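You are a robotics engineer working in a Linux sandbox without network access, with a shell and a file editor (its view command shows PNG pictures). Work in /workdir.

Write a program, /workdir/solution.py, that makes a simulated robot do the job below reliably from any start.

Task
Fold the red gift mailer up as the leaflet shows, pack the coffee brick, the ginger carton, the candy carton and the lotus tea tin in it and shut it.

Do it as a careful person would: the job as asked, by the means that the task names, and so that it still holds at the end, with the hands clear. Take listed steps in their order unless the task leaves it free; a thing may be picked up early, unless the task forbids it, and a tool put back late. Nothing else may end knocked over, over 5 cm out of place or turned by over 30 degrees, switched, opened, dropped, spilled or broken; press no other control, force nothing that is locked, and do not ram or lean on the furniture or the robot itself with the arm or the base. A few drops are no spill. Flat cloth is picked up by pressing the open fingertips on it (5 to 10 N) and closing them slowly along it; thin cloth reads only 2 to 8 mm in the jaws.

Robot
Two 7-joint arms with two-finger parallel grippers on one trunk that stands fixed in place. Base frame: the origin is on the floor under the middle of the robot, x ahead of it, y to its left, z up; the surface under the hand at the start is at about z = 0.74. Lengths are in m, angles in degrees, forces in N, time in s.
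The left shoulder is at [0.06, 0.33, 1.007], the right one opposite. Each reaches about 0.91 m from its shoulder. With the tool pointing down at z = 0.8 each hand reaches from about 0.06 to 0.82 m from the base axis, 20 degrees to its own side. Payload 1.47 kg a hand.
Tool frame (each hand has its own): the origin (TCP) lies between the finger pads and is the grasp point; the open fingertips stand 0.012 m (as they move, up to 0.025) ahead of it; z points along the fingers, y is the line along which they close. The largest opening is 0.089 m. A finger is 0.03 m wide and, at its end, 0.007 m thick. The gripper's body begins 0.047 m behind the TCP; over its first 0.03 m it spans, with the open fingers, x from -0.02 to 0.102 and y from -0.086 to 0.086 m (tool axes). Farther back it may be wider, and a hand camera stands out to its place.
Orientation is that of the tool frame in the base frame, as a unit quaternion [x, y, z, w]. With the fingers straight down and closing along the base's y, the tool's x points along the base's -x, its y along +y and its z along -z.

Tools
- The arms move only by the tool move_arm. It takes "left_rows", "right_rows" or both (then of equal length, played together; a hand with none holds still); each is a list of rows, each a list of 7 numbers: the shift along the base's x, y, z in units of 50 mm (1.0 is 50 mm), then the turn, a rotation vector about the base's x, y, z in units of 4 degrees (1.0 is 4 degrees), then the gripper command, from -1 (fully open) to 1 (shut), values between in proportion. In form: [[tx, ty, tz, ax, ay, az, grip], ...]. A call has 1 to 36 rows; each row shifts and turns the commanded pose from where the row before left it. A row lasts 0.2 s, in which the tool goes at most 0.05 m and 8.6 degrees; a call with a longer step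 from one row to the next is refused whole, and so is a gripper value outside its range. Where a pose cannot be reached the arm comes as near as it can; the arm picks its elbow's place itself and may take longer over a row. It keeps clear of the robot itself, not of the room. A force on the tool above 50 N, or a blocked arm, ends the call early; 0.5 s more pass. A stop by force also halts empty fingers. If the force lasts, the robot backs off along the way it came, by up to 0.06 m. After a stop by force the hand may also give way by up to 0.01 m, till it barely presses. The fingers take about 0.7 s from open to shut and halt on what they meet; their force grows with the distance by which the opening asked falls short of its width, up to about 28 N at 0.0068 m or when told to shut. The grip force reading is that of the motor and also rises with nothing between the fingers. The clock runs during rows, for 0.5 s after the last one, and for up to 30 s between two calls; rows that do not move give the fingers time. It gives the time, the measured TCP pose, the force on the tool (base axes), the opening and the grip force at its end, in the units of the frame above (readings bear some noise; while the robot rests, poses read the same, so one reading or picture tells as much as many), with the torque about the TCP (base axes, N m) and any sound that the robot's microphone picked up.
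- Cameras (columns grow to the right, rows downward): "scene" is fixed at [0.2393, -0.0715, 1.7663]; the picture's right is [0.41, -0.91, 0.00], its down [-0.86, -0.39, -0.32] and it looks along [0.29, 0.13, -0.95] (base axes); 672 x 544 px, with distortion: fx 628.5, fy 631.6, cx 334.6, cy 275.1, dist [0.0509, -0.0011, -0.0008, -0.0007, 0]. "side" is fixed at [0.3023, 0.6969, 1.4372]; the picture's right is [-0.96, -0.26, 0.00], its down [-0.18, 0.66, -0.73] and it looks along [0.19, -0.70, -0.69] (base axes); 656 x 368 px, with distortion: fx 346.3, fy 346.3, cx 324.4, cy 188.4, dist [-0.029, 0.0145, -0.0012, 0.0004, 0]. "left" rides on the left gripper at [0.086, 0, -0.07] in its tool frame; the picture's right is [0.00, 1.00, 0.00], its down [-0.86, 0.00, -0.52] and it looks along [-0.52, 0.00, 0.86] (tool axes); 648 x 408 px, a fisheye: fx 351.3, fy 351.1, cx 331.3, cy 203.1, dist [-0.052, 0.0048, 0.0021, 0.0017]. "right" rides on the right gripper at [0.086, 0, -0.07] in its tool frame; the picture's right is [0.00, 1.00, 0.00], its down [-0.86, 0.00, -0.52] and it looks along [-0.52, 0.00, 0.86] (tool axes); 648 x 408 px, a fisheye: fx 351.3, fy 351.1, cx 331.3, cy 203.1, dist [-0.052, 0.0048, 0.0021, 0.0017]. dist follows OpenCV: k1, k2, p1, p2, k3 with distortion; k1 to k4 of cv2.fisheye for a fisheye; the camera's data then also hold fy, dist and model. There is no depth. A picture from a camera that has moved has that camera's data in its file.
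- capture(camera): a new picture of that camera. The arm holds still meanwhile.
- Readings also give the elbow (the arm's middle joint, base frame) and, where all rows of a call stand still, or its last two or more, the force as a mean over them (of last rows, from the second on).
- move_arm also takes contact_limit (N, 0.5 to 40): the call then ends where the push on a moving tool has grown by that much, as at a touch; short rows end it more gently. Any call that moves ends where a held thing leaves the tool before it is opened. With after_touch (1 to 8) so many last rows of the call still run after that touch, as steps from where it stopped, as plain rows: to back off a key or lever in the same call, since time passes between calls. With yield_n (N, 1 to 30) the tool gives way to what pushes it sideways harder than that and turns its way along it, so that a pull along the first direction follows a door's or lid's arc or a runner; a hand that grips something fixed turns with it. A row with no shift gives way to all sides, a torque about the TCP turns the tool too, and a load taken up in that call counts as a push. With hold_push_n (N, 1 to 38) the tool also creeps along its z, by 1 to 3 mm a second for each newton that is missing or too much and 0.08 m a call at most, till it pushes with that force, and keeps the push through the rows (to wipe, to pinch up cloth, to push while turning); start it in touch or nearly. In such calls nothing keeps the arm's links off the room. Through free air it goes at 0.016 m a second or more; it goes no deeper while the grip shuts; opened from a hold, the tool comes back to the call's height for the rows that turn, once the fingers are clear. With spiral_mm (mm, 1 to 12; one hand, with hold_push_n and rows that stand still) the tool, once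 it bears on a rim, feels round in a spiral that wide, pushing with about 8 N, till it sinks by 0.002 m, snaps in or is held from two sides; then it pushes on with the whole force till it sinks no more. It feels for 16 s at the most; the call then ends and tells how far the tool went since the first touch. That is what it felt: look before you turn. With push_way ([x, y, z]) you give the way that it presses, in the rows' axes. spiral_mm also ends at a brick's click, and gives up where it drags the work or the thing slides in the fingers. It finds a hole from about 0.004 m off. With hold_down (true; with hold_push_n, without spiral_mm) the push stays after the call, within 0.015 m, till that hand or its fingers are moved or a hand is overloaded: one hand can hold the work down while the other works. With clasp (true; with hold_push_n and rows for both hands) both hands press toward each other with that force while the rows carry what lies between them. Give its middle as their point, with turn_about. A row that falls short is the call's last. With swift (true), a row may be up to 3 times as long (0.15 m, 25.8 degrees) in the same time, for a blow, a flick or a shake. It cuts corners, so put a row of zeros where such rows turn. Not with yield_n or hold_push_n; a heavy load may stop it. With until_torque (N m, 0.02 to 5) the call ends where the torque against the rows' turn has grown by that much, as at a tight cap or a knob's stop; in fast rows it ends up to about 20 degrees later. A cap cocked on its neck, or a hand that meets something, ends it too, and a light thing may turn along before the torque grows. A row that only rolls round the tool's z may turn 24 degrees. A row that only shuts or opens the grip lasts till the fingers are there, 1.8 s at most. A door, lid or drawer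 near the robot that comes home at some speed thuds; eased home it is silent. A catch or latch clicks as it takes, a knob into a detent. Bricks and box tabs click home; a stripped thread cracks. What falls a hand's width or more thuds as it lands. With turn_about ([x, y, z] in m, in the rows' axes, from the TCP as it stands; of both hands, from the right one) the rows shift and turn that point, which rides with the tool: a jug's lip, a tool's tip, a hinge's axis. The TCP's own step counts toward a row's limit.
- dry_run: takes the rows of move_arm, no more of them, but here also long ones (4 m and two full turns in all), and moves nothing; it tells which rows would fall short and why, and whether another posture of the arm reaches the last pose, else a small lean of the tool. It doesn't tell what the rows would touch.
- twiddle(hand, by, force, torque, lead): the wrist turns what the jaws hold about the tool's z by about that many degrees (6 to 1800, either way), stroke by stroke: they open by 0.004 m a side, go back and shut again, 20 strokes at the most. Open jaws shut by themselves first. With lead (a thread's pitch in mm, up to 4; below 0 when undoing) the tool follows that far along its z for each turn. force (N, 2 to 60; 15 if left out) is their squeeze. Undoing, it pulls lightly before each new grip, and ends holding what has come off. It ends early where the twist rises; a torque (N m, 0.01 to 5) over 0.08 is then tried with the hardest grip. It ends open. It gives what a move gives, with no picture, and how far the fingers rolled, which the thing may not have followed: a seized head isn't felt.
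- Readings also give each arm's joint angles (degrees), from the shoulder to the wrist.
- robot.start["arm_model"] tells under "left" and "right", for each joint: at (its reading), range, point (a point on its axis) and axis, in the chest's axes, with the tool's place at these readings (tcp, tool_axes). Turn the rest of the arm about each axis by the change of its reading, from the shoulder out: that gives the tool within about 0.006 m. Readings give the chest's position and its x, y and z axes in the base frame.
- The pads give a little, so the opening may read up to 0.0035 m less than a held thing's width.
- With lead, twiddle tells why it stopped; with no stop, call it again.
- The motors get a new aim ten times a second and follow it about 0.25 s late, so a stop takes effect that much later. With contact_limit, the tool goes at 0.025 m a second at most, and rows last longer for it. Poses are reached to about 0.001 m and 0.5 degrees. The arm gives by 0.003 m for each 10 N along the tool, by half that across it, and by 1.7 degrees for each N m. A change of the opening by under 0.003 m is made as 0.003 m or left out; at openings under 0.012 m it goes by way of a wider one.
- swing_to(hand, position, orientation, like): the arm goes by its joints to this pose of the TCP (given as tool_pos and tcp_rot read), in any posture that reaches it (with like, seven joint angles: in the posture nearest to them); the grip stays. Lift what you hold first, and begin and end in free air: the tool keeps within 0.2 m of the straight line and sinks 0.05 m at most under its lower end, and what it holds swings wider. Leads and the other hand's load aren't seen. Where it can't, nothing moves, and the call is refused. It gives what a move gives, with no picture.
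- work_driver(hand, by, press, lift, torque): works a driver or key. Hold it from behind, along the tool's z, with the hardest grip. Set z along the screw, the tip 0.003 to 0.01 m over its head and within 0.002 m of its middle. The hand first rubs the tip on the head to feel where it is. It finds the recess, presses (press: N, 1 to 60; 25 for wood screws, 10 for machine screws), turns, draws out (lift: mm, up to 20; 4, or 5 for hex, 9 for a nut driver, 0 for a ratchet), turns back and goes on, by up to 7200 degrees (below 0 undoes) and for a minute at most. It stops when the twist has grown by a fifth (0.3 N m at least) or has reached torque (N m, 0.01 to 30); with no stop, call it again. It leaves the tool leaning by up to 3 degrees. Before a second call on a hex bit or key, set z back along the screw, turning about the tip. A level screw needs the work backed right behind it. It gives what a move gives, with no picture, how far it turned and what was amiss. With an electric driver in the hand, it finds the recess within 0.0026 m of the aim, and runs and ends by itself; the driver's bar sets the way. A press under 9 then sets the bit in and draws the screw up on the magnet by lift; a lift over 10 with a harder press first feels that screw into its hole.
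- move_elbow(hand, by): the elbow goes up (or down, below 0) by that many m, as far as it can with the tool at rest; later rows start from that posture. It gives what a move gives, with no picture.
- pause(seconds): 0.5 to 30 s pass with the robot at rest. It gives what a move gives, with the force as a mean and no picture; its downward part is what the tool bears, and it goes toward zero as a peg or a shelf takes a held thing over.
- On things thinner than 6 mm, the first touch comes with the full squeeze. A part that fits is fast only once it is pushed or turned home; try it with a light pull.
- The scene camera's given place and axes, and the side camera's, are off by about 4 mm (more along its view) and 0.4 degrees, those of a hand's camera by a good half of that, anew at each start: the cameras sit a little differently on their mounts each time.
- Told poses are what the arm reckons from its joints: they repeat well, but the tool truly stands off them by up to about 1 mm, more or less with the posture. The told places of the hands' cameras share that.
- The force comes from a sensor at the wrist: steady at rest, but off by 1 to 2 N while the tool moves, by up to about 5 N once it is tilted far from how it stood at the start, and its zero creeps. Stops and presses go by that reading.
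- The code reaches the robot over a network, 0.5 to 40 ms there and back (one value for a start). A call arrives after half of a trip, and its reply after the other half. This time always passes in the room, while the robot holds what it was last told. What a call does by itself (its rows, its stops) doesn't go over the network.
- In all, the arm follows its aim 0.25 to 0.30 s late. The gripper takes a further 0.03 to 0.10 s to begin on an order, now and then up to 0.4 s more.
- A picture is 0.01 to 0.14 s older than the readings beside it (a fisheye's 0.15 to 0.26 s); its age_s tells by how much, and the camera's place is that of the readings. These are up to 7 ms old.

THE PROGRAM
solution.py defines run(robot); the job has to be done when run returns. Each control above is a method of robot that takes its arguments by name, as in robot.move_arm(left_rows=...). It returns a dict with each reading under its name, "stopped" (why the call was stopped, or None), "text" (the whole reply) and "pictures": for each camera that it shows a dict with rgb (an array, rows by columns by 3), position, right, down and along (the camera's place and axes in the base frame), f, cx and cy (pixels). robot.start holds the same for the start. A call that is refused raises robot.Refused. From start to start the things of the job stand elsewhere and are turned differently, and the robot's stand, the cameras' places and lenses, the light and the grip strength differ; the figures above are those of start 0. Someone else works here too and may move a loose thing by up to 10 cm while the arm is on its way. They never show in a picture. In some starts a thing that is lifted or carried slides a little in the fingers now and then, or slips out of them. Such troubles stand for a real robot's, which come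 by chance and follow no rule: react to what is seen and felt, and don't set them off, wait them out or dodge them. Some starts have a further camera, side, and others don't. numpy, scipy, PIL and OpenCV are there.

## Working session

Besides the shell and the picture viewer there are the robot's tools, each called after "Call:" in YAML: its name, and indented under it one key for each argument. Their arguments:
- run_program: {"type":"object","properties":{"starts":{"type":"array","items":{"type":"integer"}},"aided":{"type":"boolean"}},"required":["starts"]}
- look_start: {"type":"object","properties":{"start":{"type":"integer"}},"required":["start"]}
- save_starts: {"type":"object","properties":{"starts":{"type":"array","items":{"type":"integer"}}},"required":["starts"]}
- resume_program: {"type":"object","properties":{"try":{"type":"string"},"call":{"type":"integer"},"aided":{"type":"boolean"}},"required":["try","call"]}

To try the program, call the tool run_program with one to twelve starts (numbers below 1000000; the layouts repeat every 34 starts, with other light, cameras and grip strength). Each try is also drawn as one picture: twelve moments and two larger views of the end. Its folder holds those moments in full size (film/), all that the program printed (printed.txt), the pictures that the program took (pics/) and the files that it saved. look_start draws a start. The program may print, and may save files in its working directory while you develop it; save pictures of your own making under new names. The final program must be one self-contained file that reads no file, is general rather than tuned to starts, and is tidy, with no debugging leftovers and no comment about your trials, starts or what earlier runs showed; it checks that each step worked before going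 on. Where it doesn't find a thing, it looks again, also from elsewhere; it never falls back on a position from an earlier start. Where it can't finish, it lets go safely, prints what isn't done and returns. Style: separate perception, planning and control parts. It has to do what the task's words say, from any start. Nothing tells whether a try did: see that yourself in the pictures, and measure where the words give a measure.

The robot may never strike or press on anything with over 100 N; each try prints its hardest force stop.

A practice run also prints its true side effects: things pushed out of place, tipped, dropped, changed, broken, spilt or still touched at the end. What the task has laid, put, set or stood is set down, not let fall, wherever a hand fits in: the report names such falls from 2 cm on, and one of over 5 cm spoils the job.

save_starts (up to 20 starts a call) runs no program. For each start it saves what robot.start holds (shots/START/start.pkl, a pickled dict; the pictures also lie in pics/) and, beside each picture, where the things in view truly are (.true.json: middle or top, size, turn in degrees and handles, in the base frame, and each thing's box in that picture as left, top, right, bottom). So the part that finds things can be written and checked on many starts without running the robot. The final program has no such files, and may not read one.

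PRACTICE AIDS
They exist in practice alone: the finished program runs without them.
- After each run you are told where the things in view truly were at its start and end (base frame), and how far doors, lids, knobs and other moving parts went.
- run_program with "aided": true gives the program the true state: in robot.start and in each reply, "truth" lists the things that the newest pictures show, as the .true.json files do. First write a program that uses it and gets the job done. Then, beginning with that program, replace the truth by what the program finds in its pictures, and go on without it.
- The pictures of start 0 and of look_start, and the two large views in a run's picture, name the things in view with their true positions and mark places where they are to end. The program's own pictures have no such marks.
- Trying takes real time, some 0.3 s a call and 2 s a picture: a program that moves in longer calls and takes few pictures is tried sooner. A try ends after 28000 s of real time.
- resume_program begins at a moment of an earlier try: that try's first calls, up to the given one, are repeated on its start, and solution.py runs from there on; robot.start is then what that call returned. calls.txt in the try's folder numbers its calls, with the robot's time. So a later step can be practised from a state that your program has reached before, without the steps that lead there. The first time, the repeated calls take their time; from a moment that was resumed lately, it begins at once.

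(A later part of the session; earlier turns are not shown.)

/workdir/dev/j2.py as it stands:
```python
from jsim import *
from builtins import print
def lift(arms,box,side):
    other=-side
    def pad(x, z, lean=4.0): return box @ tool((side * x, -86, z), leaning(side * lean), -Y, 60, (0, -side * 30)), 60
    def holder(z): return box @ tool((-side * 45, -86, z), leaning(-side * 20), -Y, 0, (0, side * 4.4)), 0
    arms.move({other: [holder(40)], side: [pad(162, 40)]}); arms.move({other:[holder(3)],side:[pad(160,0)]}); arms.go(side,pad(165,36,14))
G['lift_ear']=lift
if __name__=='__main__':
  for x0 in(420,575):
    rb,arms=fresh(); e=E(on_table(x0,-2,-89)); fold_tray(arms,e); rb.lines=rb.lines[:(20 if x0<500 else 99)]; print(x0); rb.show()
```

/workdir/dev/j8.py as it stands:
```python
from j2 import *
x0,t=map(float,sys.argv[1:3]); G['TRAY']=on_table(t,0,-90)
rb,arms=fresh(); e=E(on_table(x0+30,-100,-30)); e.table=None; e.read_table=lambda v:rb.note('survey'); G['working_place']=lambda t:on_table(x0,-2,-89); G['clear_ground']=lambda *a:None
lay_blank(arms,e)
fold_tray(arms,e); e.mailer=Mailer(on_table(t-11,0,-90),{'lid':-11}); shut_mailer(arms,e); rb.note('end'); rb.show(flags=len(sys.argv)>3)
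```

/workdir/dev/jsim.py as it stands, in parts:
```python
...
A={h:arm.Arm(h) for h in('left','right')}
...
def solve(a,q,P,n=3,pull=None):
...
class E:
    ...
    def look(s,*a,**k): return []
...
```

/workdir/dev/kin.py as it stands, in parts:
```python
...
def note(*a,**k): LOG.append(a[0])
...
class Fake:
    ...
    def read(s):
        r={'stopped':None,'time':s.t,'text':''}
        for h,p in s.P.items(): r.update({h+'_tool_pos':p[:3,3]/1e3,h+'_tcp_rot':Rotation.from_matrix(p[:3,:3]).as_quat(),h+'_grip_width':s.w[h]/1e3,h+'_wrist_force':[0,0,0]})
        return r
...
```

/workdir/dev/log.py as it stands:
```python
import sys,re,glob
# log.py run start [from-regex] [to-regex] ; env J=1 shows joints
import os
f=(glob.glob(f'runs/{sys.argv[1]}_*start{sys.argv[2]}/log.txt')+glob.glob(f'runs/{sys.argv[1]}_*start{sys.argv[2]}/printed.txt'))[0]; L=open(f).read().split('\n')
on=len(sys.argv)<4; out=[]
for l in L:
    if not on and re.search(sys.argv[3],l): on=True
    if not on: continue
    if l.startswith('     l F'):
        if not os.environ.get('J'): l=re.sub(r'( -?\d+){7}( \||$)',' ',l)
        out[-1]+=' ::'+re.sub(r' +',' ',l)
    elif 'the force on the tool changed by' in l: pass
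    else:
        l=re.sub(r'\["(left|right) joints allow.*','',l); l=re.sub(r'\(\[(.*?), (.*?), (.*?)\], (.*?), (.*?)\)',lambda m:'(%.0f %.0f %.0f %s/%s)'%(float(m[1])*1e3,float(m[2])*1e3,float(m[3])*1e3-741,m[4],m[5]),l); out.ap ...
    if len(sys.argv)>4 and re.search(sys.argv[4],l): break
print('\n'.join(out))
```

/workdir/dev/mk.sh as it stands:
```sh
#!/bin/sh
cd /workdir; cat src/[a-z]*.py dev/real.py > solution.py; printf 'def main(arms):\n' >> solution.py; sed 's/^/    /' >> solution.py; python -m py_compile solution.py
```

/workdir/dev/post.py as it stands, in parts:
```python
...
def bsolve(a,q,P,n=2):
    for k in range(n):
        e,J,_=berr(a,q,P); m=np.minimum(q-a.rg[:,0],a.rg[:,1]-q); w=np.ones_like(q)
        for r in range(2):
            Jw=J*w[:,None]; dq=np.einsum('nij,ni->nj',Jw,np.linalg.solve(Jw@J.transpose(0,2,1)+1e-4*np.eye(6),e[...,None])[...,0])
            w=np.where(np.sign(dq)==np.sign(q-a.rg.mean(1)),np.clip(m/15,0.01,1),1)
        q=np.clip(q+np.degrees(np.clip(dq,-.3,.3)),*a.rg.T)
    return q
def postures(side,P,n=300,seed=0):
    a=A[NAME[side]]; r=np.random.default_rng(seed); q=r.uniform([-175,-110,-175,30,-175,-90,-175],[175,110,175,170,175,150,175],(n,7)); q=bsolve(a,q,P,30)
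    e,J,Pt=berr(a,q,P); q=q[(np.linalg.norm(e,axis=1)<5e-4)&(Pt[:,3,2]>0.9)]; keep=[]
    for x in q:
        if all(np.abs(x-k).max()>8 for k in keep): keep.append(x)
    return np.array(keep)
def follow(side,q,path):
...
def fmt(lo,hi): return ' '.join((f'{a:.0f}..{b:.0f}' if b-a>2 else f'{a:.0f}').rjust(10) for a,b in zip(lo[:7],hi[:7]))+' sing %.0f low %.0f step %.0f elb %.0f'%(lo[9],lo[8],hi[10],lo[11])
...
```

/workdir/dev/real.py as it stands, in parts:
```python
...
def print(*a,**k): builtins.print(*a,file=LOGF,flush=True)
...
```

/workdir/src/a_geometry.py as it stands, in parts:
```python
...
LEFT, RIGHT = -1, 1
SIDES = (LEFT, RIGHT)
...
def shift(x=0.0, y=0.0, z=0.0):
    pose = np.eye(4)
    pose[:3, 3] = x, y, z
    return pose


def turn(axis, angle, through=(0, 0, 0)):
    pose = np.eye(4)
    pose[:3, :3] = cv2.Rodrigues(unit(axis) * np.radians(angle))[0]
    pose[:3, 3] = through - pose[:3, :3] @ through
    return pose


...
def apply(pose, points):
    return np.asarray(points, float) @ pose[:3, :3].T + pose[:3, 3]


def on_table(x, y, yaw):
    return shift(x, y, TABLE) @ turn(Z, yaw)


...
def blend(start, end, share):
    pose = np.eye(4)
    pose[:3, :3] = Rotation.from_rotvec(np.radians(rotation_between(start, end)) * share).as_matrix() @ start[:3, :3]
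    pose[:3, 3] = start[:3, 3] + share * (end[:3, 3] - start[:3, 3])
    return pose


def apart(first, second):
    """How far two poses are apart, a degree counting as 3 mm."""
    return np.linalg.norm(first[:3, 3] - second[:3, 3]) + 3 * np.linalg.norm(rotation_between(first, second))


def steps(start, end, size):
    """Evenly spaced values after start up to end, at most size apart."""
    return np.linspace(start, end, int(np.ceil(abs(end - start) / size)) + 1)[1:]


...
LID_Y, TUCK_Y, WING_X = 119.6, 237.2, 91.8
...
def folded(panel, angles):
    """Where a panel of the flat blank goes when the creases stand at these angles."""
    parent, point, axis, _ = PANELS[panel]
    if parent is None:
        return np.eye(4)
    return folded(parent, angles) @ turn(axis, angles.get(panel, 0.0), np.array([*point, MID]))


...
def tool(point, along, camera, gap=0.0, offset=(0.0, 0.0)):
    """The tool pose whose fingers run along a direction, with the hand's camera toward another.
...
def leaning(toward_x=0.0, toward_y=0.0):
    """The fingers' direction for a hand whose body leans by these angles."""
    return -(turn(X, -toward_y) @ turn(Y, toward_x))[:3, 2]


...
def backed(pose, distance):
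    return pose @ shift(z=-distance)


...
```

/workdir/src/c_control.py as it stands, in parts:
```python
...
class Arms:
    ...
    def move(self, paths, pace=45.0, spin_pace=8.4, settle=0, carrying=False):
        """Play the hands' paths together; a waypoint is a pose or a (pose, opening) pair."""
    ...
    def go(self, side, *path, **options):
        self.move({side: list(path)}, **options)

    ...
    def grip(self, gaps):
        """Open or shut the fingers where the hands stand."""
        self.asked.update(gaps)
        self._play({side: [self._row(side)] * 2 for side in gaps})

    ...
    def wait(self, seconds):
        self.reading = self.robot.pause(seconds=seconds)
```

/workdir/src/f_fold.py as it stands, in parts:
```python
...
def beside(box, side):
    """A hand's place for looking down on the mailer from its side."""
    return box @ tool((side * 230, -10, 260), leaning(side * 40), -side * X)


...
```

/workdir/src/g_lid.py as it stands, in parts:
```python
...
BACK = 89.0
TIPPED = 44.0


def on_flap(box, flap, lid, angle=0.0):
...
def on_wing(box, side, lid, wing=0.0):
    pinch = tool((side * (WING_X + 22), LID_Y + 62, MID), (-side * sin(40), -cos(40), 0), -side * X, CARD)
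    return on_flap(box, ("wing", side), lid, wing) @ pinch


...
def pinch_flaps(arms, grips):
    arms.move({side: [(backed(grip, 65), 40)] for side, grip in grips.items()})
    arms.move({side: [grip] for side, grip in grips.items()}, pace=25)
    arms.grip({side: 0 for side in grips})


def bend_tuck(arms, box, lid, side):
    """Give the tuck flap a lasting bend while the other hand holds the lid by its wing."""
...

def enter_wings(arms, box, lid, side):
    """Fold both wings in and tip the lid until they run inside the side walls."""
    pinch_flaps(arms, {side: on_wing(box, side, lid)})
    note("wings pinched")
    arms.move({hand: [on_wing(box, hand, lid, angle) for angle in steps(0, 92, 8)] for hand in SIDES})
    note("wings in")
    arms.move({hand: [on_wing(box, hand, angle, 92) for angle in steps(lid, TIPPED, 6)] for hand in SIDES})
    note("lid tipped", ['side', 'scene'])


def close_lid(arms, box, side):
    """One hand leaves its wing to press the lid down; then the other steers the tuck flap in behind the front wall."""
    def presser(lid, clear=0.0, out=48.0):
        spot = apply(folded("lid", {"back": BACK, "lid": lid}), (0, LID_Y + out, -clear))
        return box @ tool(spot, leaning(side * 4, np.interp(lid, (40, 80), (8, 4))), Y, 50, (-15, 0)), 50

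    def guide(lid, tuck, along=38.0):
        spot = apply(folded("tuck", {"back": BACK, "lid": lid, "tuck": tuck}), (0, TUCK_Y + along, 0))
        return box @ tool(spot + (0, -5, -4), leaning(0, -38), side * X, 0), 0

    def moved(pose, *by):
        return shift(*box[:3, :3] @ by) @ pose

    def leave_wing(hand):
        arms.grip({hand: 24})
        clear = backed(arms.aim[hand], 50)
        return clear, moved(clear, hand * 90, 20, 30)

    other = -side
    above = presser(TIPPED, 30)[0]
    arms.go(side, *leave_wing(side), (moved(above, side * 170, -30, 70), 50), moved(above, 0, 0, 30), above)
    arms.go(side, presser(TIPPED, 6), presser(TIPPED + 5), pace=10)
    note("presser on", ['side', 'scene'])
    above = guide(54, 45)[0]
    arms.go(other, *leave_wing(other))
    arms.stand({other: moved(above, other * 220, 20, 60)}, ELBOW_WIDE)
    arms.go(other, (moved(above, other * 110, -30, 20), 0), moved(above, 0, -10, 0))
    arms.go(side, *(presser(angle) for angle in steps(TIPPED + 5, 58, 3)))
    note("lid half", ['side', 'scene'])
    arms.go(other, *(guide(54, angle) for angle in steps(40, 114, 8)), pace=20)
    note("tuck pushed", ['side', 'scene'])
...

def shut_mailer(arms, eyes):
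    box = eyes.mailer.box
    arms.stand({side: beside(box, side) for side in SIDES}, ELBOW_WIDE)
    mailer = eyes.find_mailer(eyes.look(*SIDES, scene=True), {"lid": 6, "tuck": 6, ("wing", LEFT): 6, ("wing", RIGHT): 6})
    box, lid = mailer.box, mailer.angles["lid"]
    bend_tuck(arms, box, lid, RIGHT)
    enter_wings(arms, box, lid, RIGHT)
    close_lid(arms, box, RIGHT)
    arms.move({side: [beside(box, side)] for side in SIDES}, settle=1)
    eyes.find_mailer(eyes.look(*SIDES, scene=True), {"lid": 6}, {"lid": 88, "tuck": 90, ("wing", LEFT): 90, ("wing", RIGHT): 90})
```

```bash
cd /workdir && cp -r src old/src3 && python - <<'EOF'
p='src/g_lid.py'; s=open(p).read()
a=s.index("def enter_wings"); b=s.index("def shut_mailer")
s=s[:a]+'''def enter_wings(arms, box, lid, side):
    """Fold both wings in and tip the lid until they run inside the side walls, sliding the mailer out to arm's length."""
    pinch_flaps(arms, {side: on_wing(box, side, lid)})
    note("wings pinched")
    arms.move({hand: [on_wing(box, hand, lid, angle) for angle in steps(0, 92, 8)] for hand in SIDES})
    note("wings in")
    arms.move({hand: [on_wing(blend(box, SHUTTING, share), hand, lid, 92) for share in steps(0, 1, 0.25)] for hand in SIDES}, pace=12)
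    note("slid")
    arms.move({hand: [on_wing(SHUTTING, hand, angle, 92) for angle in steps(lid, TIPPED, 6)] for hand in SIDES})
    note("lid tipped", ['side', 'scene'])


def close_lid(arms, box, side):
    """One hand leaves its wing to press on the lid's ridge; then the other steers the tuck flap in behind the front wall."""
    def presser(lid, clear=0.0, inland=0.0):
        spot = apply(folded("lid", {"back": BACK, "lid": lid}), (0, TUCK_Y - inland, 0)) + clear * Z
        return box @ tool(spot, leaning(0, np.interp(lid, (66, 88), (18, 0))), Y, 50, (-6, 0)), 50

    def guide(lid, tuck, along=38.0):
        spot = apply(folded("tuck", {"back": BACK, "lid": lid, "tuck": tuck}), (0, TUCK_Y + along, 0))
        return box @ tool(spot + (0, -5, -4), leaning(0, -42), side * X, 0), 0

    def moved(pose, *by):
        return shift(*box[:3, :3] @ by) @ pose

    def aside(hand, camera):
        return box @ tool((hand * 175, -50, 170), leaning(0, -15), camera)

    def leave_wing(hand):
        arms.grip({hand: 24})
        clear = backed(arms.aim[hand], 56)
        arms.go(hand, clear)
        note("backed")
        arms.go(hand, moved(clear, hand * 45, 0, 0) @ turn(Y, 8))
        note("out")
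        arms.go(hand, aside(hand, Y))
        note("aside")

    other = -side
    leave_wing(side)
    arms.go(side, (moved(presser(TIPPED, 50)[0], side * 110, 0, 0), 50), presser(TIPPED, 40), presser(TIPPED, 14))
    arms.go(side, presser(TIPPED, -3), pace=8)
    note("presser on", ['side', 'scene'])
    leave_wing(other)
    arms.go(other, (aside(other, side * X), 0))
    note("turned")
    arms.move({side: [presser(angle) for angle in steps(TIPPED, 55, 3)], other: [moved(guide(54, 45)[0], other * 110, -20, 10)]})
    arms.go(other, moved(guide(54, 45)[0], 0, -10, 0))
    note("lid half", ['side', 'scene'])
    arms.go(other, *(guide(54, angle) for angle in steps(45, 114, 8)), pace=20)
    note("tuck pushed", ['side', 'scene'])
    arms.move({side: [presser(angle) for angle in (59, 63, 66, 69, 72)],
               other: [guide(*place) for place in ((57, 114), (60, 113), (63, 112), (66, 110, 35), (69, 107, 30))]})
    note("tuck in", ['side', 'scene'])
    arms.go(other, moved(arms.aim[other], 0, -25, 5), moved(arms.aim[other], other * 110, -25, 40), aside(other, side * X))
    note("guide off", ['side', 'scene'])
    arms.go(side, *(presser(angle) for angle in steps(72, 88, 3)))
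    note("pressed", ['side', 'scene'])
    arms.go(side, presser(90, 15), presser(90, 15, 16))
    arms.go(side, presser(90, -2.5, 16), pace=5)
    arms.wait(4)
    note("pressed front", ['side', 'scene'])
    arms.go(side, presser(90, 60, 16))
    note("shut", ['side', 'scene'])


'''+s[b:]
s=s.replace("TIPPED = 44.0\n","TIPPED = 44.0\nSHUTTING = on_table(545, 0, -90)\n").replace("close_lid(arms, box, RIGHT)","close_lid(arms, SHUTTING, RIGHT)").replace("[beside(box, side)] for side in SIDES}, settle=1)\n    eyes.find","[beside(SHUTTING, side)] for side in SIDES}, settle=1)\n    eyes.mailer.box = SHUTTING\n    eyes.find")
open(p,'w').write(s)
EOF
python dev/j8.py 500 500 | tail -30 | cut -c1-130
cd dev; python - <<'EOF'
from kin import *
p=on_wing(np.eye(4),-1,44,92); print((p@turn(Y,8))[:3,2],p[:3,2])
EOF
```

```text
tuck over      r    -12..-8     15..26     13..16   110..133    73..109     63..79    -80..54 s129
   swing r [-15  -6  14 111   2  75  -1] -> [-80  51 112 107 -46  95  37] off line 135 hand x 454..634 |y|>196 z>146
   swing r [-79  95 118 122 -52  86 -40] -> [-79  94 117 122 -51  85 -40] off line 0 hand x 413..545 |y|>207 z>250
tuck left      r   -84..-10     -6..95     6..119   107..135   -53..109     64..95    -70..37 s113
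wings pinched  r   -74..-55     92..95    98..113   100..118   -59..-52     75..83   -41..-39 s119
wings in       l   -65..-47     60..94     94..97   110..132   -94..-63     55..72    -29..88 s125
wings in       r   -65..-47     60..94     94..97   110..132   -94..-63     55..72    -29..88 s125
slid           l   -47..-42         60     89..93   117..126        -93         71     82..87 s135
slid           r   -47..-42         60     89..93   117..126        -93         71     82..87 s135
lid tipped     l   -46..-24     52..60     62..89   122..147  -157..-99    68..102    88..140 s109
lid tipped     r   -46..-24     52..60     62..89   122..147  -157..-99    68..102    88..140 s109
backed         r        -24         53     64..66   151..154 -155..-152   106..111        141 s 98
out            r        -21         51         56        159       -161        118        148 s 91 LOW 98
aside          r   -74..-34     44..58    68..108   131..161  -154..-69    64..105    69..145 s 77
presser on     r    -59..-5     56..65    79..103    62..120   -61..-45    80..104     54..64 s 66
backed         l        -24         53     64..66   151..154 -155..-152   106..110        141 s 98
out            l        -21         51         56        159       -161        118        148 s 91 LOW 98
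aside          l   -74..-34     44..58    68..108   131..161  -155..-69    64..105    69..145 s 77
turned         l   -67..-64     59..67        108        131   -75..-70     76..84    -19..61 s136
lid half       l   -66..-31     53..67    93..109   136..153  -105..-82     75..80    -12..22 s120
lid half       r    -11..-8         65         79     68..74        -48     96..99     59..61 s 76
tuck pushed    l   -31..-28     54..56     85..92   131..135 -109..-104     76..78         22 s131
tuck in        l        -28         56         83        132       -111         75     22..24 s137
tuck in        r   -17..-12         65         79     76..88   -52..-48     87..95     61..66 s 87
guide off      l   -67..-27     54..63    85..108   131..151  -109..-72     70..79    -20..27 s120
pressed        r   -23..-18     61..64         79    91..104   -64..-54     74..85     67..75 s104
pressed front  r        -23         60     78..80   101..104        -64         74         73 s115
shut           r        -22         58     80..83         98   -62..-59     77..80         71 s110
end            l   -74..-68     65..87   109..113   111..130   -71..-49     78..82   -46..-23 s130
end            r   -71..-30     58..92    87..115   104..122   -66..-53     70..86    -43..64 s116
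[-0.02593538  0.99951661  0.01714366] [-0.02243296  0.99225978 -0.12213639]
```

```bash
cd /workdir && sed -i 's/@ turn(Y, 8))/@ turn(Y, -10))/; s/SHUTTING = on_table(545/SHUTTING = on_table(535/' src/g_lid.py && sh dev/mk.sh <<'EOF'
box=on_table(489.9,1.9,-90.4); lid=-8
bend_tuck(arms, box, lid, RIGHT)
enter_wings(arms, box, lid, RIGHT)
close_lid(arms, SHUTTING, RIGHT)
arms.move({side: [beside(SHUTTING, side)] for side in SIDES}, settle=1)
eyes.look(*SIDES,scene=True)
note('end')
EOF
```

```text
(no output)
```

Call:
resume_program:
  try: "056_start17"
  call: 440
  aided: true

```text
start 17: the program ran to its end; ended at 584 s after 43 calls; force stops 0; side effects: tet box left dust is still touched; picture: runs/058_start17/film.png
truly, at the start (base frame, m): red gift mailer middle [0.642, -0.044, 0.741], turned 89.0 degrees; coffee brick middle [0.385, 0.282, 0.753], turned -152.0 degrees; red gift mailer inside top [0.638, -0.043, 0.743], turned 89.0 degrees; ginger carton middle [0.601, 0.307, 0.752], turned -127.0 degrees; candy carton middle [0.384, -0.369, 0.751], turned -85.0 degrees; lotus tea tin middle [0.582, -0.35, 0.753], turned 77.0 degrees; red gift mailer right lid wing middle [0.466, 0.075, 0.741], turned to 0.0 degrees (shut 90.0, open 0.0); red gift mailer left lid wing middle [0.46, -0.153, 0.741], turned to 0.0 degrees (shut 90.0, open 0.0); red gift mailer right back ear middle [0.557, 0.085, 0.741], turned to 0.0 degrees (shut 90.0, open 0.0); red gift mailer left back ear middle [0.55, -0.168, 0.741], turned to 0.0 degrees (shut 90.0, open 0.0); red gift mailer lid middle [0.464, -0.039, 0.741], turned to -0.0 degrees (shut 90.0, open 0.0); red gift mailer tuck flap middle [0.379, -0.037, 0.741], turned to -0.0 degrees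 (shut 90.0, open 0.0); red gift mailer right inner wall middle [0.648, 0.155, 0.741], turned to 0.0 degrees (shut 90.0, open 0.0); red gift mailer right wall top middle [0.647, 0.122, 0.741], turned to 0.0 degrees (shut 90.0, open 0.0); red gift mailer right outer wall middle [0.646, 0.089, 0.741], turned to -0.0 degrees (shut 90.0, open 0.0); red gift mailer back wall middle [0.552, -0.041, 0.741], turned to -0.0 degrees (shut 90.0, open 0.0)
truly, at the end (base frame, m): red gift mailer middle [0.538, 0.001, 0.741], turned -90.0 degrees; coffee brick middle [0.504, 0.036, 0.756], turned -90.0 degrees; red gift mailer inside top [0.542, 0.001, 0.743], turned -90.0 degrees; ginger carton middle [0.569, -0.038, 0.755], turned 90.0 degrees; candy carton middle [0.512, -0.044, 0.754], turned -90.0 degrees; lotus tea tin middle [0.565, 0.049, 0.756], turned 136.0 degrees; red gift mailer left lid wing middle [0.54, 0.092, 0.83], turned to 91.7 degrees (shut 90.0, open 0.0); red gift mailer left wall top middle [0.537, 0.101, 0.8], turned to 91.2 degrees (shut 90.0, open 0.0); red gift mailer left outer wall middle [0.537, 0.104, 0.771], turned to 89.5 degrees (shut 90.0, open 0.0); red gift mailer lid middle [0.558, 0.001, 0.844], turned to 40.9 degrees (shut 90.0, open 0.0); red gift mailer tuck flap middle [0.493, 0.0, 0.881], turned to 63.6 degrees (shut 90.0, open 0.0); red gift mailer front wall middle [0.477, 0.0, 0.771], turned to 89.5 degrees (shut 90.0, open 0.0); red gift mailer right lid wing middle [0.541, -0.093, 0.83], turned to 87.0 degrees (shut 90.0, open 0.0); red gift mailer back wall middle [0.598, 0.001, 0.771], turned to 91.3 degrees (shut 90.0, open 0.0); red gift mailer right wall top middle [0.539, -0.1, 0.8], turned to 92.2 degrees (shut 90.0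, open 0.0); red gift mailer right front ear middle [0.505, -0.1, 0.77], turned to 89.5 degrees (shut 90.0, open 0.0)
truly, parts that move: red gift mailer right lid wing turns from 90 (shut) to 0 (open) degrees: 0 at the start, 0 to 92.1 on the way, 87 at the end; red gift mailer left lid wing turns from 90 (shut) to 0 (open) degrees: 0 at the start, -0.7 to 91.8 on the way, 91.7 at the end; red gift mailer right back ear turns from 90 (shut) to 0 (open) degrees: 0 at the start, 0 to 89.5 on the way, 89.5 at the end; red gift mailer left back ear turns from 90 (shut) to 0 (open) degrees: 0 at the start, 0 to 89.5 on the way, 89.5 at the end; red gift mailer lid turns from 90 (shut) to 0 (open) degrees: -0 at the start, -9.6 to 40.9 on the way, 40.9 at the end; red gift mailer tuck flap turns from 90 (shut) to 0 (open) degrees: -0 at the start, -0 to 111.2 on the way, 63.6 at the end; red gift mailer right inner wall turns from 90 (shut) to 0 (open) degrees: 0 at the start, 0 to 87.1 on the way, 87.1 at the end; red gift mailer right wall top turns from 90 (shut) to 0 (open) degrees: 0 at the start, 0 to 92.3 on the way, 92.2 at the end
TROUBLE the right hand fell short of a pose by 134 mm and 11 degrees
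```

```bash
cd /workdir && J=1 python dev/log.py 058 17 "wings in" | sed 's/ R[oti]=[0-9]*//g; s/ L[oti]=[0-9]*//g; s/ [lr][fb]=[0-9]*//g' | cut -c1-200
```

```text
[wings in] t 571.8 (491 2 1 -90.0/0) L=-10 T=64 rw=92 lw=91 :: l F[ 1.1 -3.5 -0.3] w3.1 -48 32 84 130 -80 46 89 | r F[ 0.5 2.2 -1.3] w3.1 -45 25 80 130 -75 41 89
[slid] t 573.4 (535 0 0 -90.0/0) L=-8 T=64 rw=92 lw=91 :: l F[ 0.5 -2.7 0.6] w2.9 -40 36 76 122 -80 47 85 | r F[-1. 1.6 -0.5] w3.1 -37 31 71 122 -77 43 84
[lid tipped] t 575.8 (539 0 1 -90.0/0) rw=92 lw=92 :: l F[ 3.4 -3.7 2.2] w3.1 -11 39 53 147 -145 95 152 | r F[-0.6 1. -1.9] w3.1 -8 37 51 146 -144 94 154
[backed] t 578.2 (539 1 0 -90.0/0) L=41 rw=87 lw=92 :: l F[ 2.5 -2.9 3.2] w2.9 -11 39 53 147 -145 95 152 | r F[-0.1 -0.1 -0.8] w23.9 -8 36 58 154 -136 100 156
[out] t 579.4 (538 1 0 -90.0/0) L=41 rw=87 lw=92 :: l F[ 2.4 -2.8 3.2] w2.9 -11 39 53 147 -145 95 152 | r F[-0.2 0.1 -0.4] w23.9 -28 20 70 159 -134 76 157
[aside] t 581.6 (538 1 0 -90.0/0) F=90 B=91 L=41 T=64 lw=92 :: l F[ 1.3 -2.4 2.9] w2.9 -11 39 53 147 -145 95 152 | r F[ 0.4 0.6 -0.8] w23.9 -98 -48 88 109 -124 -66 155
 >> 582.9 right hand out of reach, approached as far as the arm can: row 3 (row 3: joint 6, 7 at its end (1 is at the shoulder); short by 0.008 m and 3.0 degrees)
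 miss right 582.9 [ -17.7 -132. 27. ] F 1.4 ['right hand out of reach, approached as far as the arm can: row 3 (row 3: joint 6, 7 at its end (1 is at the shoulder); short by 0.008 m and 3.0 degrees)',
 >> 583.6 right hand out of reach, approached as far as the arm can: row 1 (row 1: joint 6, 7 at its end (1 is at the shoulder); short by 0.032 m and 3.0 degrees)
 miss right 583.6 [ -18.3 -130.4 26.1] F 1.2 ['right hand out of reach, approached as far as the arm can: row 1 (row 1: joint 6, 7 at its end (1 is at the shoulder); short by 0.032 m and 3.0 degrees)'
TROUBLE the right hand fell short of a pose by 134 mm and 11 degrees
[trouble] t 583.6 (538 1 0 -90.0/0) F=90 L=41 T=64 rw=87 lw=92 :: l F[ 0.8 -2.5 3.2] w2.9 -11 39 53 147 -145 95 152 | r F[ 0.2 0.7 -1. ] w49.9 -132 -58 114 60 -130 -95 176
```

```bash
cd /workdir && cat dev/ikfit.py | head -70; cat dev/arm.py; cat dev/post.py
```

```text
"""Replay the mock's path with an IK model from note to note and compare with a real log."""
import sys,re; sys.path.insert(0,'dev')
from kin import *
import kin, arm
G=kin.__dict__; G['report']=lambda *a:None; G['LAST']={}; G['print']=lambda *a,**k:None
def real_notes(run,start):
    L=open(f'runs/{run}_start{start}/printed.txt').read().split('\n'); out=[]
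    for a,b in zip(L,L[1:]):
        m=re.match(r'\[(.*?)\] t',a)
        if m:
            q=[np.array(p.split()[-7:],float) for p in b.split('|')]; out.append((m[1],dict(left=q[0],right=q[1])))
    return out
class E:
    def __init__(s,box): s.mailer=Mailer(box); s.goods={}
    def look(s,*a,**k): return []
    def find_mailer(s,v,loose=(),expected=None):
        s.mailer=Mailer(s.mailer.box,{**s.mailer.angles,**(expected or {})}); return s.mailer
    def find_slope(s,*a): return -16
def lift(arms,box,side):
    other=-side
    def pad(x, z, lean=4.0): return box @ tool((side * x, -86, z), leaning(side * lean), -Y, 60, (0, -side * 30)), 60
    def holder(z): return box @ tool((-side * 45, -86, z), leaning(-side * 20), Y, 0, (0, -side * 4.4)), 0
    arms.move({other: [holder(40)], side: [pad(162, 40)]}); arms.move({other:[holder(3)],side:[pad(160,0)]}); arms.go(side,pad(165,36,14))
G['lift_ear']=lift
class F(Fake):
    def swing_to(s,**k):
        r=Fake.swing_to(s,**k); LOG.append(('swing',k['hand'],k['like'],s.P[k['hand']])); return r
def paths(x0):
    LOG.clear(); rb=F(); arms=Arms(rb); e=E(on_table(x0,-2,-89)); fold_tray(arms,e); e.mailer=Mailer(on_table(489,0,-90),{'lid':-11}); shut_mailer(arms,e); return list(LOG)
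def solve(A,q,P,W,null,n=6):
    p,R=P[:3,3]/1e3,P[:3,:3]
    for k in range(n):
        t,Q,Pt,Ax=A.fk(q); e=np.r_[p-t,0.3*Rotation.from_matrix(R@Q.T).as_rotvec()]; J=np.r_[np.cross(Ax,t-Pt).T,0.3*Ax.T]
        Ji=W@J.T@np.linalg.inv(J@W@J.T+1e-4*np.eye(6)); dq=Ji@e
        if k==0: dq+=(np.eye(7)-Ji@J)@null(q)
        q=np.clip(q+np.degrees(np.clip(dq,-.3,.3)),*A.rg.T)
    return q
if __name__=='__main__':
    N=real_notes('054',21); L=paths(426); A={h:arm.Arm(h) for h in('left','right')}
    i=[t for t,_ in N].index('ear lifted'); q=None; prev=None
    for e in L:
        if isinstance(e,str):
            tag=e.split()[0] if e.startswith('seated') else e
            j=next((j for j in range(i,len(N)) if N[j][0].startswith(tag)),None)
            if j is None: continue
            i=j+1
            if q:
                for h in q:
                    if moved[h]>3: __builtins__.print(f'{tag:14s}',h[0],moved[h],'SW' if sw[h] else '  ',np.round(q[h]).astype(int),N[j][1][h].astype(int))
            q={h:v.copy() for h,v in N[j][1].items()}; moved=dict.fromkeys(q,0); sw=dict.fromkeys(q,0)
        elif isinstance(e,tuple):
            if q: q[e[1]]=solve(A[e[1]],np.array(e[2]),e[3],np.eye(7),lambda q:np.zeros(7),30); sw[e[1]]=1
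        else:
            if q:
                for h in q:
                    if apart(e[h][0],prev[h][0])>0.01:
                        moved[h]+=1
                        for s in(.5,1): q[h]=solve(A[h],q[h],blend(prev[h][0],e[h][0],s),np.eye(7),lambda q:np.zeros(7),3)
            prev=e
import numpy as np,pickle
from scipy.spatial.transform import Rotation as Rot
S=pickle.load(open('/workdir/shots/0/start.pkl','rb'))['arm_model']
def rod(a,t):
    K=np.array([[0,-a[2],a[1]],[a[2],0,-a[0]],[-a[1],a[0],0]]); return np.eye(3)+np.sin(t)*K+(1-np.cos(t))*K@K
class Arm:
    def __init__(s,h):
        A=S[h]; s.h=h; s.at=np.array(A['at']); s.q=s.at.copy(); s.rg=np.array(A['range']); s.pt=np.array(A['point'])+[0,0,1.007]; s.ax=np.array(A['axis']); s.ax/=np.linalg.norm(s.ax,axis=1)[:,None]
        s.tcp=np.array(A['tcp'])+[0,0,1.007]; s.R0=Rot.from_matrix(np.array(A['tool_axes']).T).as_matrix(); s.reset()
    def reset(s): s.mn=s.q.copy(); s.mx=s.q.copy(); s.err=0; s.low=9
    def fk(s,q):
        R=np.eye(3); t=np.zeros(3); P=[];A=[]
        for i in range(7):
            p=R@s.pt[i]+t; a=R@s.ax[i]; P.append(p); A.append(a); Q=rod(a,np.radians(q[i]-s.at[i])); R=Q@R; t=Q@(t-p)+p
        return R@s.tcp+t,R@s.R0,np.array(P),np.array(A)
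    def track(s,p,R,n=5):
        for k in range(n):
            t,Q,P,A=s.fk(s.q); e=np.r_[p-t,0.2*Rot.from_matrix(R@Q.T).as_rotvec()]; J=np.r_[np.cross(A,t-P).T,0.2*A.T]
            u=(s.q-s.rg.mean(1))/(np.ptp(s.rg,axis=1)/2); g=-u**5*0.6; g[2]-=np.radians(s.q[2])*0.05; g[4]-=np.radians(s.q[4])*0.02
            Ji=J.T@np.linalg.inv(J@J.T+1e-5*np.eye(6)); dq=Ji@e+np.clip((np.eye(7)-Ji@J)@g,-.02,.02)*(k<3)
            s.q=np.clip(s.q+np.degrees(np.clip(dq,-.3,.3)),*s.rg.T)
        t,Q,P,A=s.fk(s.q); s.err=max(s.err,np.linalg.norm(np.r_[p-t,0.2*Rot.from_matrix(R@Q.T).as_rotvec()])); s.mn=np.minimum(s.mn,s.q); s.mx=np.maximum(s.mx,s.q); s.low=min(s.low,P[3:,2].min()-0.74); s.P=P
    def report(s):
        r=s.h[0].upper()+' '+' '.join(f'{a:.0f}..{b:.0f}' if b-a>1 else f'{a:.0f}' for a,b in zip(s.mn,s.mx))+(f' SHORT {s.err*1e3:.0f}' if s.err>.002 else '')+(f' low {s.low*1e3:.0f}' if s.low<.12 else ''); s.reset(); return r
"""Batch IK: enumerate the postures at a path's first pose and track the path from each."""
from j2 import *
def bfk(a,q):
    n=len(q); R=np.tile(np.eye(3),(n,1,1)); t=np.zeros((n,3)); P=[];Ax=[]
    for i in range(7):
        p=R@a.pt[i]+t; x=R@a.ax[i]; P.append(p); Ax.append(x); Q=Rotation.from_rotvec(x*np.radians(q[:,i:i+1]-a.at[i])).as_matrix(); R=Q@R; t=np.einsum('nij,nj->ni',Q,t-p)+p
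    return R@a.tcp+t,R@a.R0,np.stack(P,1),np.stack(Ax,1)
def berr(a,q,P):
    t,Q,Pt,Ax=bfk(a,q); e=np.c_[P[:3,3]/1e3-t,0.3*Rotation.from_matrix(P[:3,:3]@Q.transpose(0,2,1)).as_rotvec()]
    return e,np.concatenate([np.cross(Ax,t[:,None]-Pt),0.3*Ax],2).transpose(0,2,1),Pt
def bsolve(a,q,P,n=2):
    for k in range(n):
        e,J,_=berr(a,q,P); m=np.minimum(q-a.rg[:,0],a.rg[:,1]-q); w=np.ones_like(q)
        for r in range(2):
            Jw=J*w[:,None]; dq=np.einsum('nij,ni->nj',Jw,np.linalg.solve(Jw@J.transpose(0,2,1)+1e-4*np.eye(6),e[...,None])[...,0])
            w=np.where(np.sign(dq)==np.sign(q-a.rg.mean(1)),np.clip(m/15,0.01,1),1)
        q=np.clip(q+np.degrees(np.clip(dq,-.3,.3)),*a.rg.T)
    return q
def postures(side,P,n=300,seed=0):
    a=A[NAME[side]]; r=np.random.default_rng(seed); q=r.uniform([-175,-110,-175,30,-175,-90,-175],[175,110,175,170,175,150,175],(n,7)); q=bsolve(a,q,P,30)
    e,J,Pt=berr(a,q,P); q=q[(np.linalg.norm(e,axis=1)<5e-4)&(Pt[:,3,2]>0.9)]; keep=[]
    for x in q:
        if all(np.abs(x-k).max()>8 for k in keep): keep.append(x)
    return np.array(keep)
def follow(side,q,path):
    a=A[NAME[side]]; T=[]; prev=path[0]
    for P in path:
        n=max(1,int(np.ceil(max(np.linalg.norm(P[:3,3]-prev[:3,3])/22,np.linalg.norm(rotation_between(prev,P))/4.2))))
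        for f in np.arange(1,n+1)/n:
            B=blend(prev,P,f); q0=q; q=bsolve(a,q,B); e,J,Pt=berr(a,q,B)
            T.append(np.c_[q,np.linalg.norm(e,axis=1)*1e3,Pt[:,[3,4,6],2].min(1)*1e3-740,np.linalg.svd(J,compute_uv=False)[:,-1]*1e3,np.abs(q-q0).max(1),-side*Pt[:,3,1]*1e3])
        prev=P
    T=np.array(T); lo,hi=T.min(0),T.max(0); m=np.minimum(lo[:,:7]-a.rg[:,0],a.rg[:,1]-hi[:,:7]).min(1)
    sc=np.minimum.reduce([m,lo[:,9]/2,lo[:,8]-95,(18-hi[:,10])*3,(lo[:,11]-170)/3])-hi[:,7]*(hi[:,7]>2)
    return sc,lo,hi,q
def fmt(lo,hi): return ' '.join((f'{a:.0f}..{b:.0f}' if b-a>2 else f'{a:.0f}').rjust(10) for a,b in zip(lo[:7],hi[:7]))+' sing %.0f low %.0f step %.0f elb %.0f'%(lo[9],lo[8],hi[10],lo[11])
def best(side,path,top=1,tag='',q=None):
    q=postures(side,path[0]) if q is None else np.array(q,float)
    if not len(q): print(tag,'none'); return
    sc,lo,hi,qe=follow(side,q,path)
    for i in np.argsort(-sc)[:top]: print(tag,'%.0f'%sc[i],tuple(q[i].round().astype(int).tolist()),fmt(lo[i],hi[i]))
```

```bash
cd /workdir/dev && cat > k1.py <<'EOF'
from jsim import *
import builtins; P=builtins.print
box=SHUTTING; hand=1; a=A['right']
def moved(pose,*by): return shift(*box[:3,:3]@by)@pose
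def run(q,poses):
    q=solve(a,q,poses[0],10); T=[]
    for p0,p1 in zip(poses,poses[1:]):
        n=max(1,int(apart(p0,p1)/15))
        for f in np.arange(1,n+1)/n: q=solve(a,q,blend(p0,p1,f)); T.append(q)
    return q,np.array(T)
b0=on_table(490,2,-90.4)
w=on_wing(box,1,44,92); c=backed(w,56); o=moved(c,45,0,0)@turn(Y,-10); s=box@tool((175,-50,170),leaning(0,-15),Y)
for tag,q,ps,real in (('wings in',(-58,81,89,110,-47,61,-45),[on_wing(b0,1,-8,x) for x in range(0,93,4)],(-45,25,80,130,-75,41,89)),('slid',(-45,25,80,130,-75,41,89),[on_wing(b0,1,-8,92),on_wing(box,1,-8,92)],(-37,31,71,122,-77,43,84)),('tipped',(-37,31,71,122,-77,43,84),[on_wing(box,1,x,92) for x in range(-8,45,4)],(-8,37,51,146,-144,94,154)),('backed',(-8,37,51,146,-144,94,154),[w,c],(-8,36,58,154,-136,100,156)),('out',(-8,36,58,154,-136,100,156),[c,o],(-28,20,70,159,-134,76,157)),('aside',(-28,20,70,159,-134,76,157),[o,s],(-98,-48,88,109,-124,-66,155))):
    r,T=run(q,ps); P(tag,r.round().astype(int),real,'min j6',T[:,5].min().round(),'elbow',(a.fk(r)[2][3]*1e3).round(),(a.fk(np.array(real,float))[2][3]*1e3).round())
EOF
python k1.py
```

```text
wings in [-43  22  77 130 -73  38  88] (-45, 25, 80, 130, -75, 41, 89) min j6 23.0 elbow [ 182. -374. 1275.] [ 190. -387. 1269.]
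slid [-38  31  72 122 -77  43  85] (-37, 31, 71, 122, -77, 43, 84) min j6 42.0 elbow [ 222. -392. 1249.] [ 222. -390. 1249.]
tipped [  -8   37   51  146 -144   94  154] (-8, 37, 51, 146, -144, 94, 154) min j6 38.0 elbow [ 268. -319. 1220.] [ 266. -318. 1221.]
backed [  -7   35   57  153 -136  100  157] (-8, 36, 58, 154, -136, 100, 156) min j6 96.0 elbow [ 255. -308. 1231.] [ 259. -313. 1228.]
out [ -29   21   70  159 -134   77  157] (-28, 20, 70, 159, -134, 76, 157) min j6 77.0 elbow [ 190. -345. 1274.] [ 187. -341. 1276.]
aside [ -98  -46   89  109 -126  -64  156] (-98, -48, 88, 109, -124, -66, 155) min j6 -64.0 elbow [ 140. -128. 1210.] [ 142. -123. 1204.]
```

```bash
cd /workdir/dev && cat > k2.py <<'EOF'
from post import *
import builtins; P=builtins.print
box=SHUTTING
def moved(pose,*by): return shift(*box[:3,:3]@by)@pose
b0=on_table(490,2,-90.4)
def entry(): return [beside(b0,1),backed(on_wing(b0,1,-8),65)]+[on_wing(b0,1,-8,x) for x in range(0,93,23)]+[on_wing(box,1,x,92) for x in (-8,10,27,44)]
w=on_wing(box,1,44,92); c=backed(w,56)
Q=postures(1,beside(b0,1),600); Q=Q[(Q[:,1]>-5)&(Q[:,2]>0)&(Q[:,5]>0)&(Q[:,0]<20)]; Q=Q[np.argsort(Q[:,1])]
def show(tag,path,Q=Q):
    sc,lo,hi,qe=follow(1,Q,path); P(tag)
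    for i in range(len(Q)): P('%4.0f'%sc[i],str(Q[i].round().astype(int)).ljust(36),fmt(lo[i],hi[i]),qe[i].round().astype(int))
if __name__=='__main__': show('entry',entry()+[c])
EOF
python k2.py
```

```text
entry
 -41 [-162   10  156  125   38   73 -110]  -162..-40   -102..10   100..165   105..157    -34..62    -30..74  -111..104 sing 23 low 112 step 20 elb 47 [-40 -98 117 157  15 -18 104]
 -43 [-139   13  135  125   33   70 -106]  -141..-68    -69..13   102..143   104..144     29..70    -55..80   -115..34 sing 25 low 61 step 13 elb 41 [-75 -65 143 144  70 -55  31]
 -41 [-130   15  127  125   30   68 -104]  -135..-66    -60..15    99..155   104..142     30..70    -69..84   -116..24 sing 30 low 54 step 10 elb 59 [-92 -56 155 142  67 -69  23]
 -51 [-118   22  118  126   23   65  -98]  -128..-41   -110..22    95..121   103..135    23..163     -5..89   -118..-9 sing 33 low 69 step 17 elb 53 [ -41 -104  117  131  163   -5  -43]
  -5 [-109   31  112  127   13   62  -90]   -109..37      4..39     7..112   108..151   -132..33      2..82   -93..170 sing 23 low 112 step 20 elb 229 [  37   20   17  151 -124   82  170]
  -2 [-103   40  109  127    2   61  -81]   -103..35      4..45    10..109   109..151   -132..21      2..83   -82..169 sing 22 low 112 step 19 elb 232 [  35   20   20  151 -124   83  169]
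   5 [-97  53 108 127 -12  62 -70]           -97..29      4..54    16..108   108..151    -133..2      2..84   -70..168 sing 22 low 112 step 16 elb 239 [  29   21   25  151 -125   84  168]
  11 [-90  69 110 125 -30  68 -56]           -90..12      6..70    36..110   107..152  -137..-30      4..90   -56..164 sing 25 low 112 step 10 elb 263 [  12   25   41  152 -129   90  164]
  16 [-87  78 111 125 -38  73 -50]           -87..-2     15..78    48..111   106..153  -141..-38     16..97   -50..159 sing 53 low 112 step 8 elb 295 [  -2   32   54  153 -133   97  159]
  15 [-78  96 118 123 -53  86 -38]          -78..-25     58..98    64..118   104..156  -160..-53    57..115   -39..137 sing 100 low 112 step 6 elb 398 [ -25   60   67  156 -156  115  137]
   3 [-72 105 124 122 -59  94 -34]          -72..-31    71..107    66..124   103..157  -172..-59    71..119   -36..125 sing 106 low 112 step 6 elb 437 [ -31   72   67  157 -170  119  125]
   0 [-64 114 132 121 -66 104 -29]          -64..-33    74..116    66..132   103..157  -175..-66    82..119   -33..122 sing 107 low 112 step 6 elb 445 [ -33   76   66  157 -174  119  122]
```

```bash
cd /workdir/dev && cat > k3.py <<'EOF'
from k2 import *
Q0=np.array([(-90,69,110,125,-30,68,-56),(-87,78,111,125,-38,73,-50),(-82,88,115,124,-46,80,-43),(-78,96,118,123,-53,86,-38)],float)
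Q0=bsolve(A['right'],Q0,beside(b0,1),10); P(Q0.round())
Q=follow(1,Q0,entry()+[c])[3]
def presser(lid, clear=0.0, inland=0.0):
    spot = apply(folded("lid", {"back": BACK, "lid": lid}), (0, TUCK_Y - inland, 0)) + clear * Z
    return box @ tool(spot, leaning(0, np.interp(lid, (66, 88), (18, 0))), Y, 50, (-6, 0))
def guide(lid, tuck, along=38.0):
    spot = apply(folded("tuck", {"back": BACK, "lid": lid, "tuck": tuck}), (0, TUCK_Y + along, 0))
    return box @ tool(spot + (0, -5, -4), leaning(0, -42), -X, 0)
o=moved(c,45,0,0)
toP=[moved(presser(44,50),110,0,0),presser(44,40),presser(44),presser(66),presser(88)]
toG=[moved(guide(54,45),110,-20,10),guide(54,45),guide(54,114),guide(69,107,30),moved(guide(69,107,30),110,-50,45)]
for name,s in (('lean40',box@tool((175,-10,150),leaning(40,0),-X)),('lean30 -20',box@tool((175,-10,150),leaning(30,-20),-X)),('lean20',box@tool((175,-10,150),leaning(20,0),-X)),('lean 25 cam diag',box@tool((175,-10,150),leaning(25,0),Y-X))):
    show(name+' exit',[c,o,s],Q)
    Q2=follow(1,Q,[c,o,s])[3]
    if name=='lean20': show('  presser',[s]+toP,Q2); show('  guide',[s]+toG,Q2)
EOF
python k3.py | cut -c1-4,42-200
```

```text
[[-9
 [-8
 [-8
 [-7
lean
-154    -6..143    -50..25   -127..41    88..162 -175..-129    -57..90    91..174 sing 77 low 119 step 34 elb 263 [ 143  -47 -127   88 -175  -57   91]
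-167   -25..143    -56..32   -127..54    88..162 -175..-133    -57..97    91..175 sing 69 low 119 step 34 elb 296 [ 143  -47 -127   88 -175  -57   91]
 -90   -83..-17     13..60     53..93    88..163 -175..-144   -57..107    91..158 sing 31 low 119 step 34 elb 349 [ -37   47   53   88 -174  -57   91]
 -47   -83..-25     27..61     52..89    88..164 -175..-156   -57..115    91..143 sing 61 low 119 step 24 elb 398 [ -37   46   52   88 -174  -57   91]
lean
-174    -5..131    -41..25   -118..41   109..162 -175..-129    -34..90    85..168 sing 66 low 119 step 34 elb 263 [ 131  -29 -118  109 -175  -34   85]
-144   -24..131    -39..32   -118..54   109..162 -175..-133    -34..97    85..165 sing 69 low 119 step 34 elb 296 [ 131  -29 -118  109 -175  -34   85]
 -17   -82..-17     10..46     62..99   109..163 -175..-144   -34..107    85..152 sing 26 low 119 step 20 elb 349 [ -49   29   62  109 -175  -34   85]
  -4   -82..-25     29..60     62..90   109..164 -175..-156   -34..115    85..140 sing 68 low 119 step 11 elb 398 [ -49   29   62  109 -175  -34   85]
lean
-110    -6..169    -35..25   -153..41    83..161 -175..-129    -61..90    99..168 sing 57 low 119 step 34 elb 263 [ 169  -35 -153   83 -175  -61   99]
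 -96   -25..169    -35..32   -153..55    83..161 -175..-133    -61..97    99..170 sing 50 low 119 step 34 elb 296 [ 169  -35 -153   83 -175  -61   99]
   0   -81..-11     18..46     27..98    83..163 -175..-144   -61..107    99..152 sing 43 low 119 step 9 elb 346 [ -11   35   27   83 -175  -61   99]
   0   -80..-11     25..60     27..91    83..164 -175..-156   -61..115    99..140 sing 68 low 119 step 9 elb 346 [ -11   35   27   83 -175  -61   99]
  pr
-307   169..175   -48..-29 -175..-153    55..100       -175   -91..-44    99..175 sing 60 low 238 step 6 elb 329 [ 175  -29 -171  100 -175  -44  175]
-307   169..175   -48..-29 -175..-153    55..100       -175   -91..-44    99..175 sing 60 low 238 step 6 elb 329 [ 175  -29 -171  100 -175  -44  175]
-177    -11..69     35..84    -93..27     32..83  -175..-94   -95..-61    99..175 sing 10 low 242 step 12 elb 78 [ 69  84 -93  68 -94 -95 175]
-177    -11..69     35..84    -93..27     32..83  -175..-94   -95..-61    99..175 sing 10 low 242 step 12 elb 78 [ 69  84 -93  68 -94 -95 175]
  gu
-112   103..175    -35..48  -157..-65    83..135 -175..-158   -61..-15    99..131 sing 22 low 200 step 34 elb 94 [ 130   33  -91  135 -168  -15  128]
-112   103..175    -35..48  -157..-65    83..135 -175..-158   -61..-15    99..131 sing 22 low 200 step 34 elb 94 [ 130   33  -91  135 -168  -15  128]
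 -53   -11..130      8..48    -92..27    83..135 -175..-159   -61..-15    99..131 sing 35 low 200 step 34 elb 94 [ 130   33  -91  135 -168  -15  128]
 -53   -11..130      8..48    -92..27    83..135 -175..-159   -61..-15    99..131 sing 35 low 200 step 34 elb 94 [ 130   33  -91  135 -168  -15  128]
lean
 -82    -6..161    -37..25   -145..41    84..160 -175..-129    -60..90   145..175 sing 27 low 119 step 34 elb 263 [ 161  -37 -145   84 -175  -60  145]
 -81   -27..161    -37..32   -145..59    84..160 -175..-133    -60..97   145..175 sing 26 low 119 step 34 elb 293 [ 161  -37 -145   84 -175  -60  145]
   7   -80..-13     15..46     25..96    85..162 -168..-141   -60..107   118..152 sing 34 low 119 step 15 elb 349 [ -13   35   25   85 -168  -60  139]
 -79    -81..-9     12..60     19..92    85..164 -163..-108   -61..115    77..140 sing 16 low 119 step 24 elb 346 [  -9   34   19   85 -163  -61  136]
```

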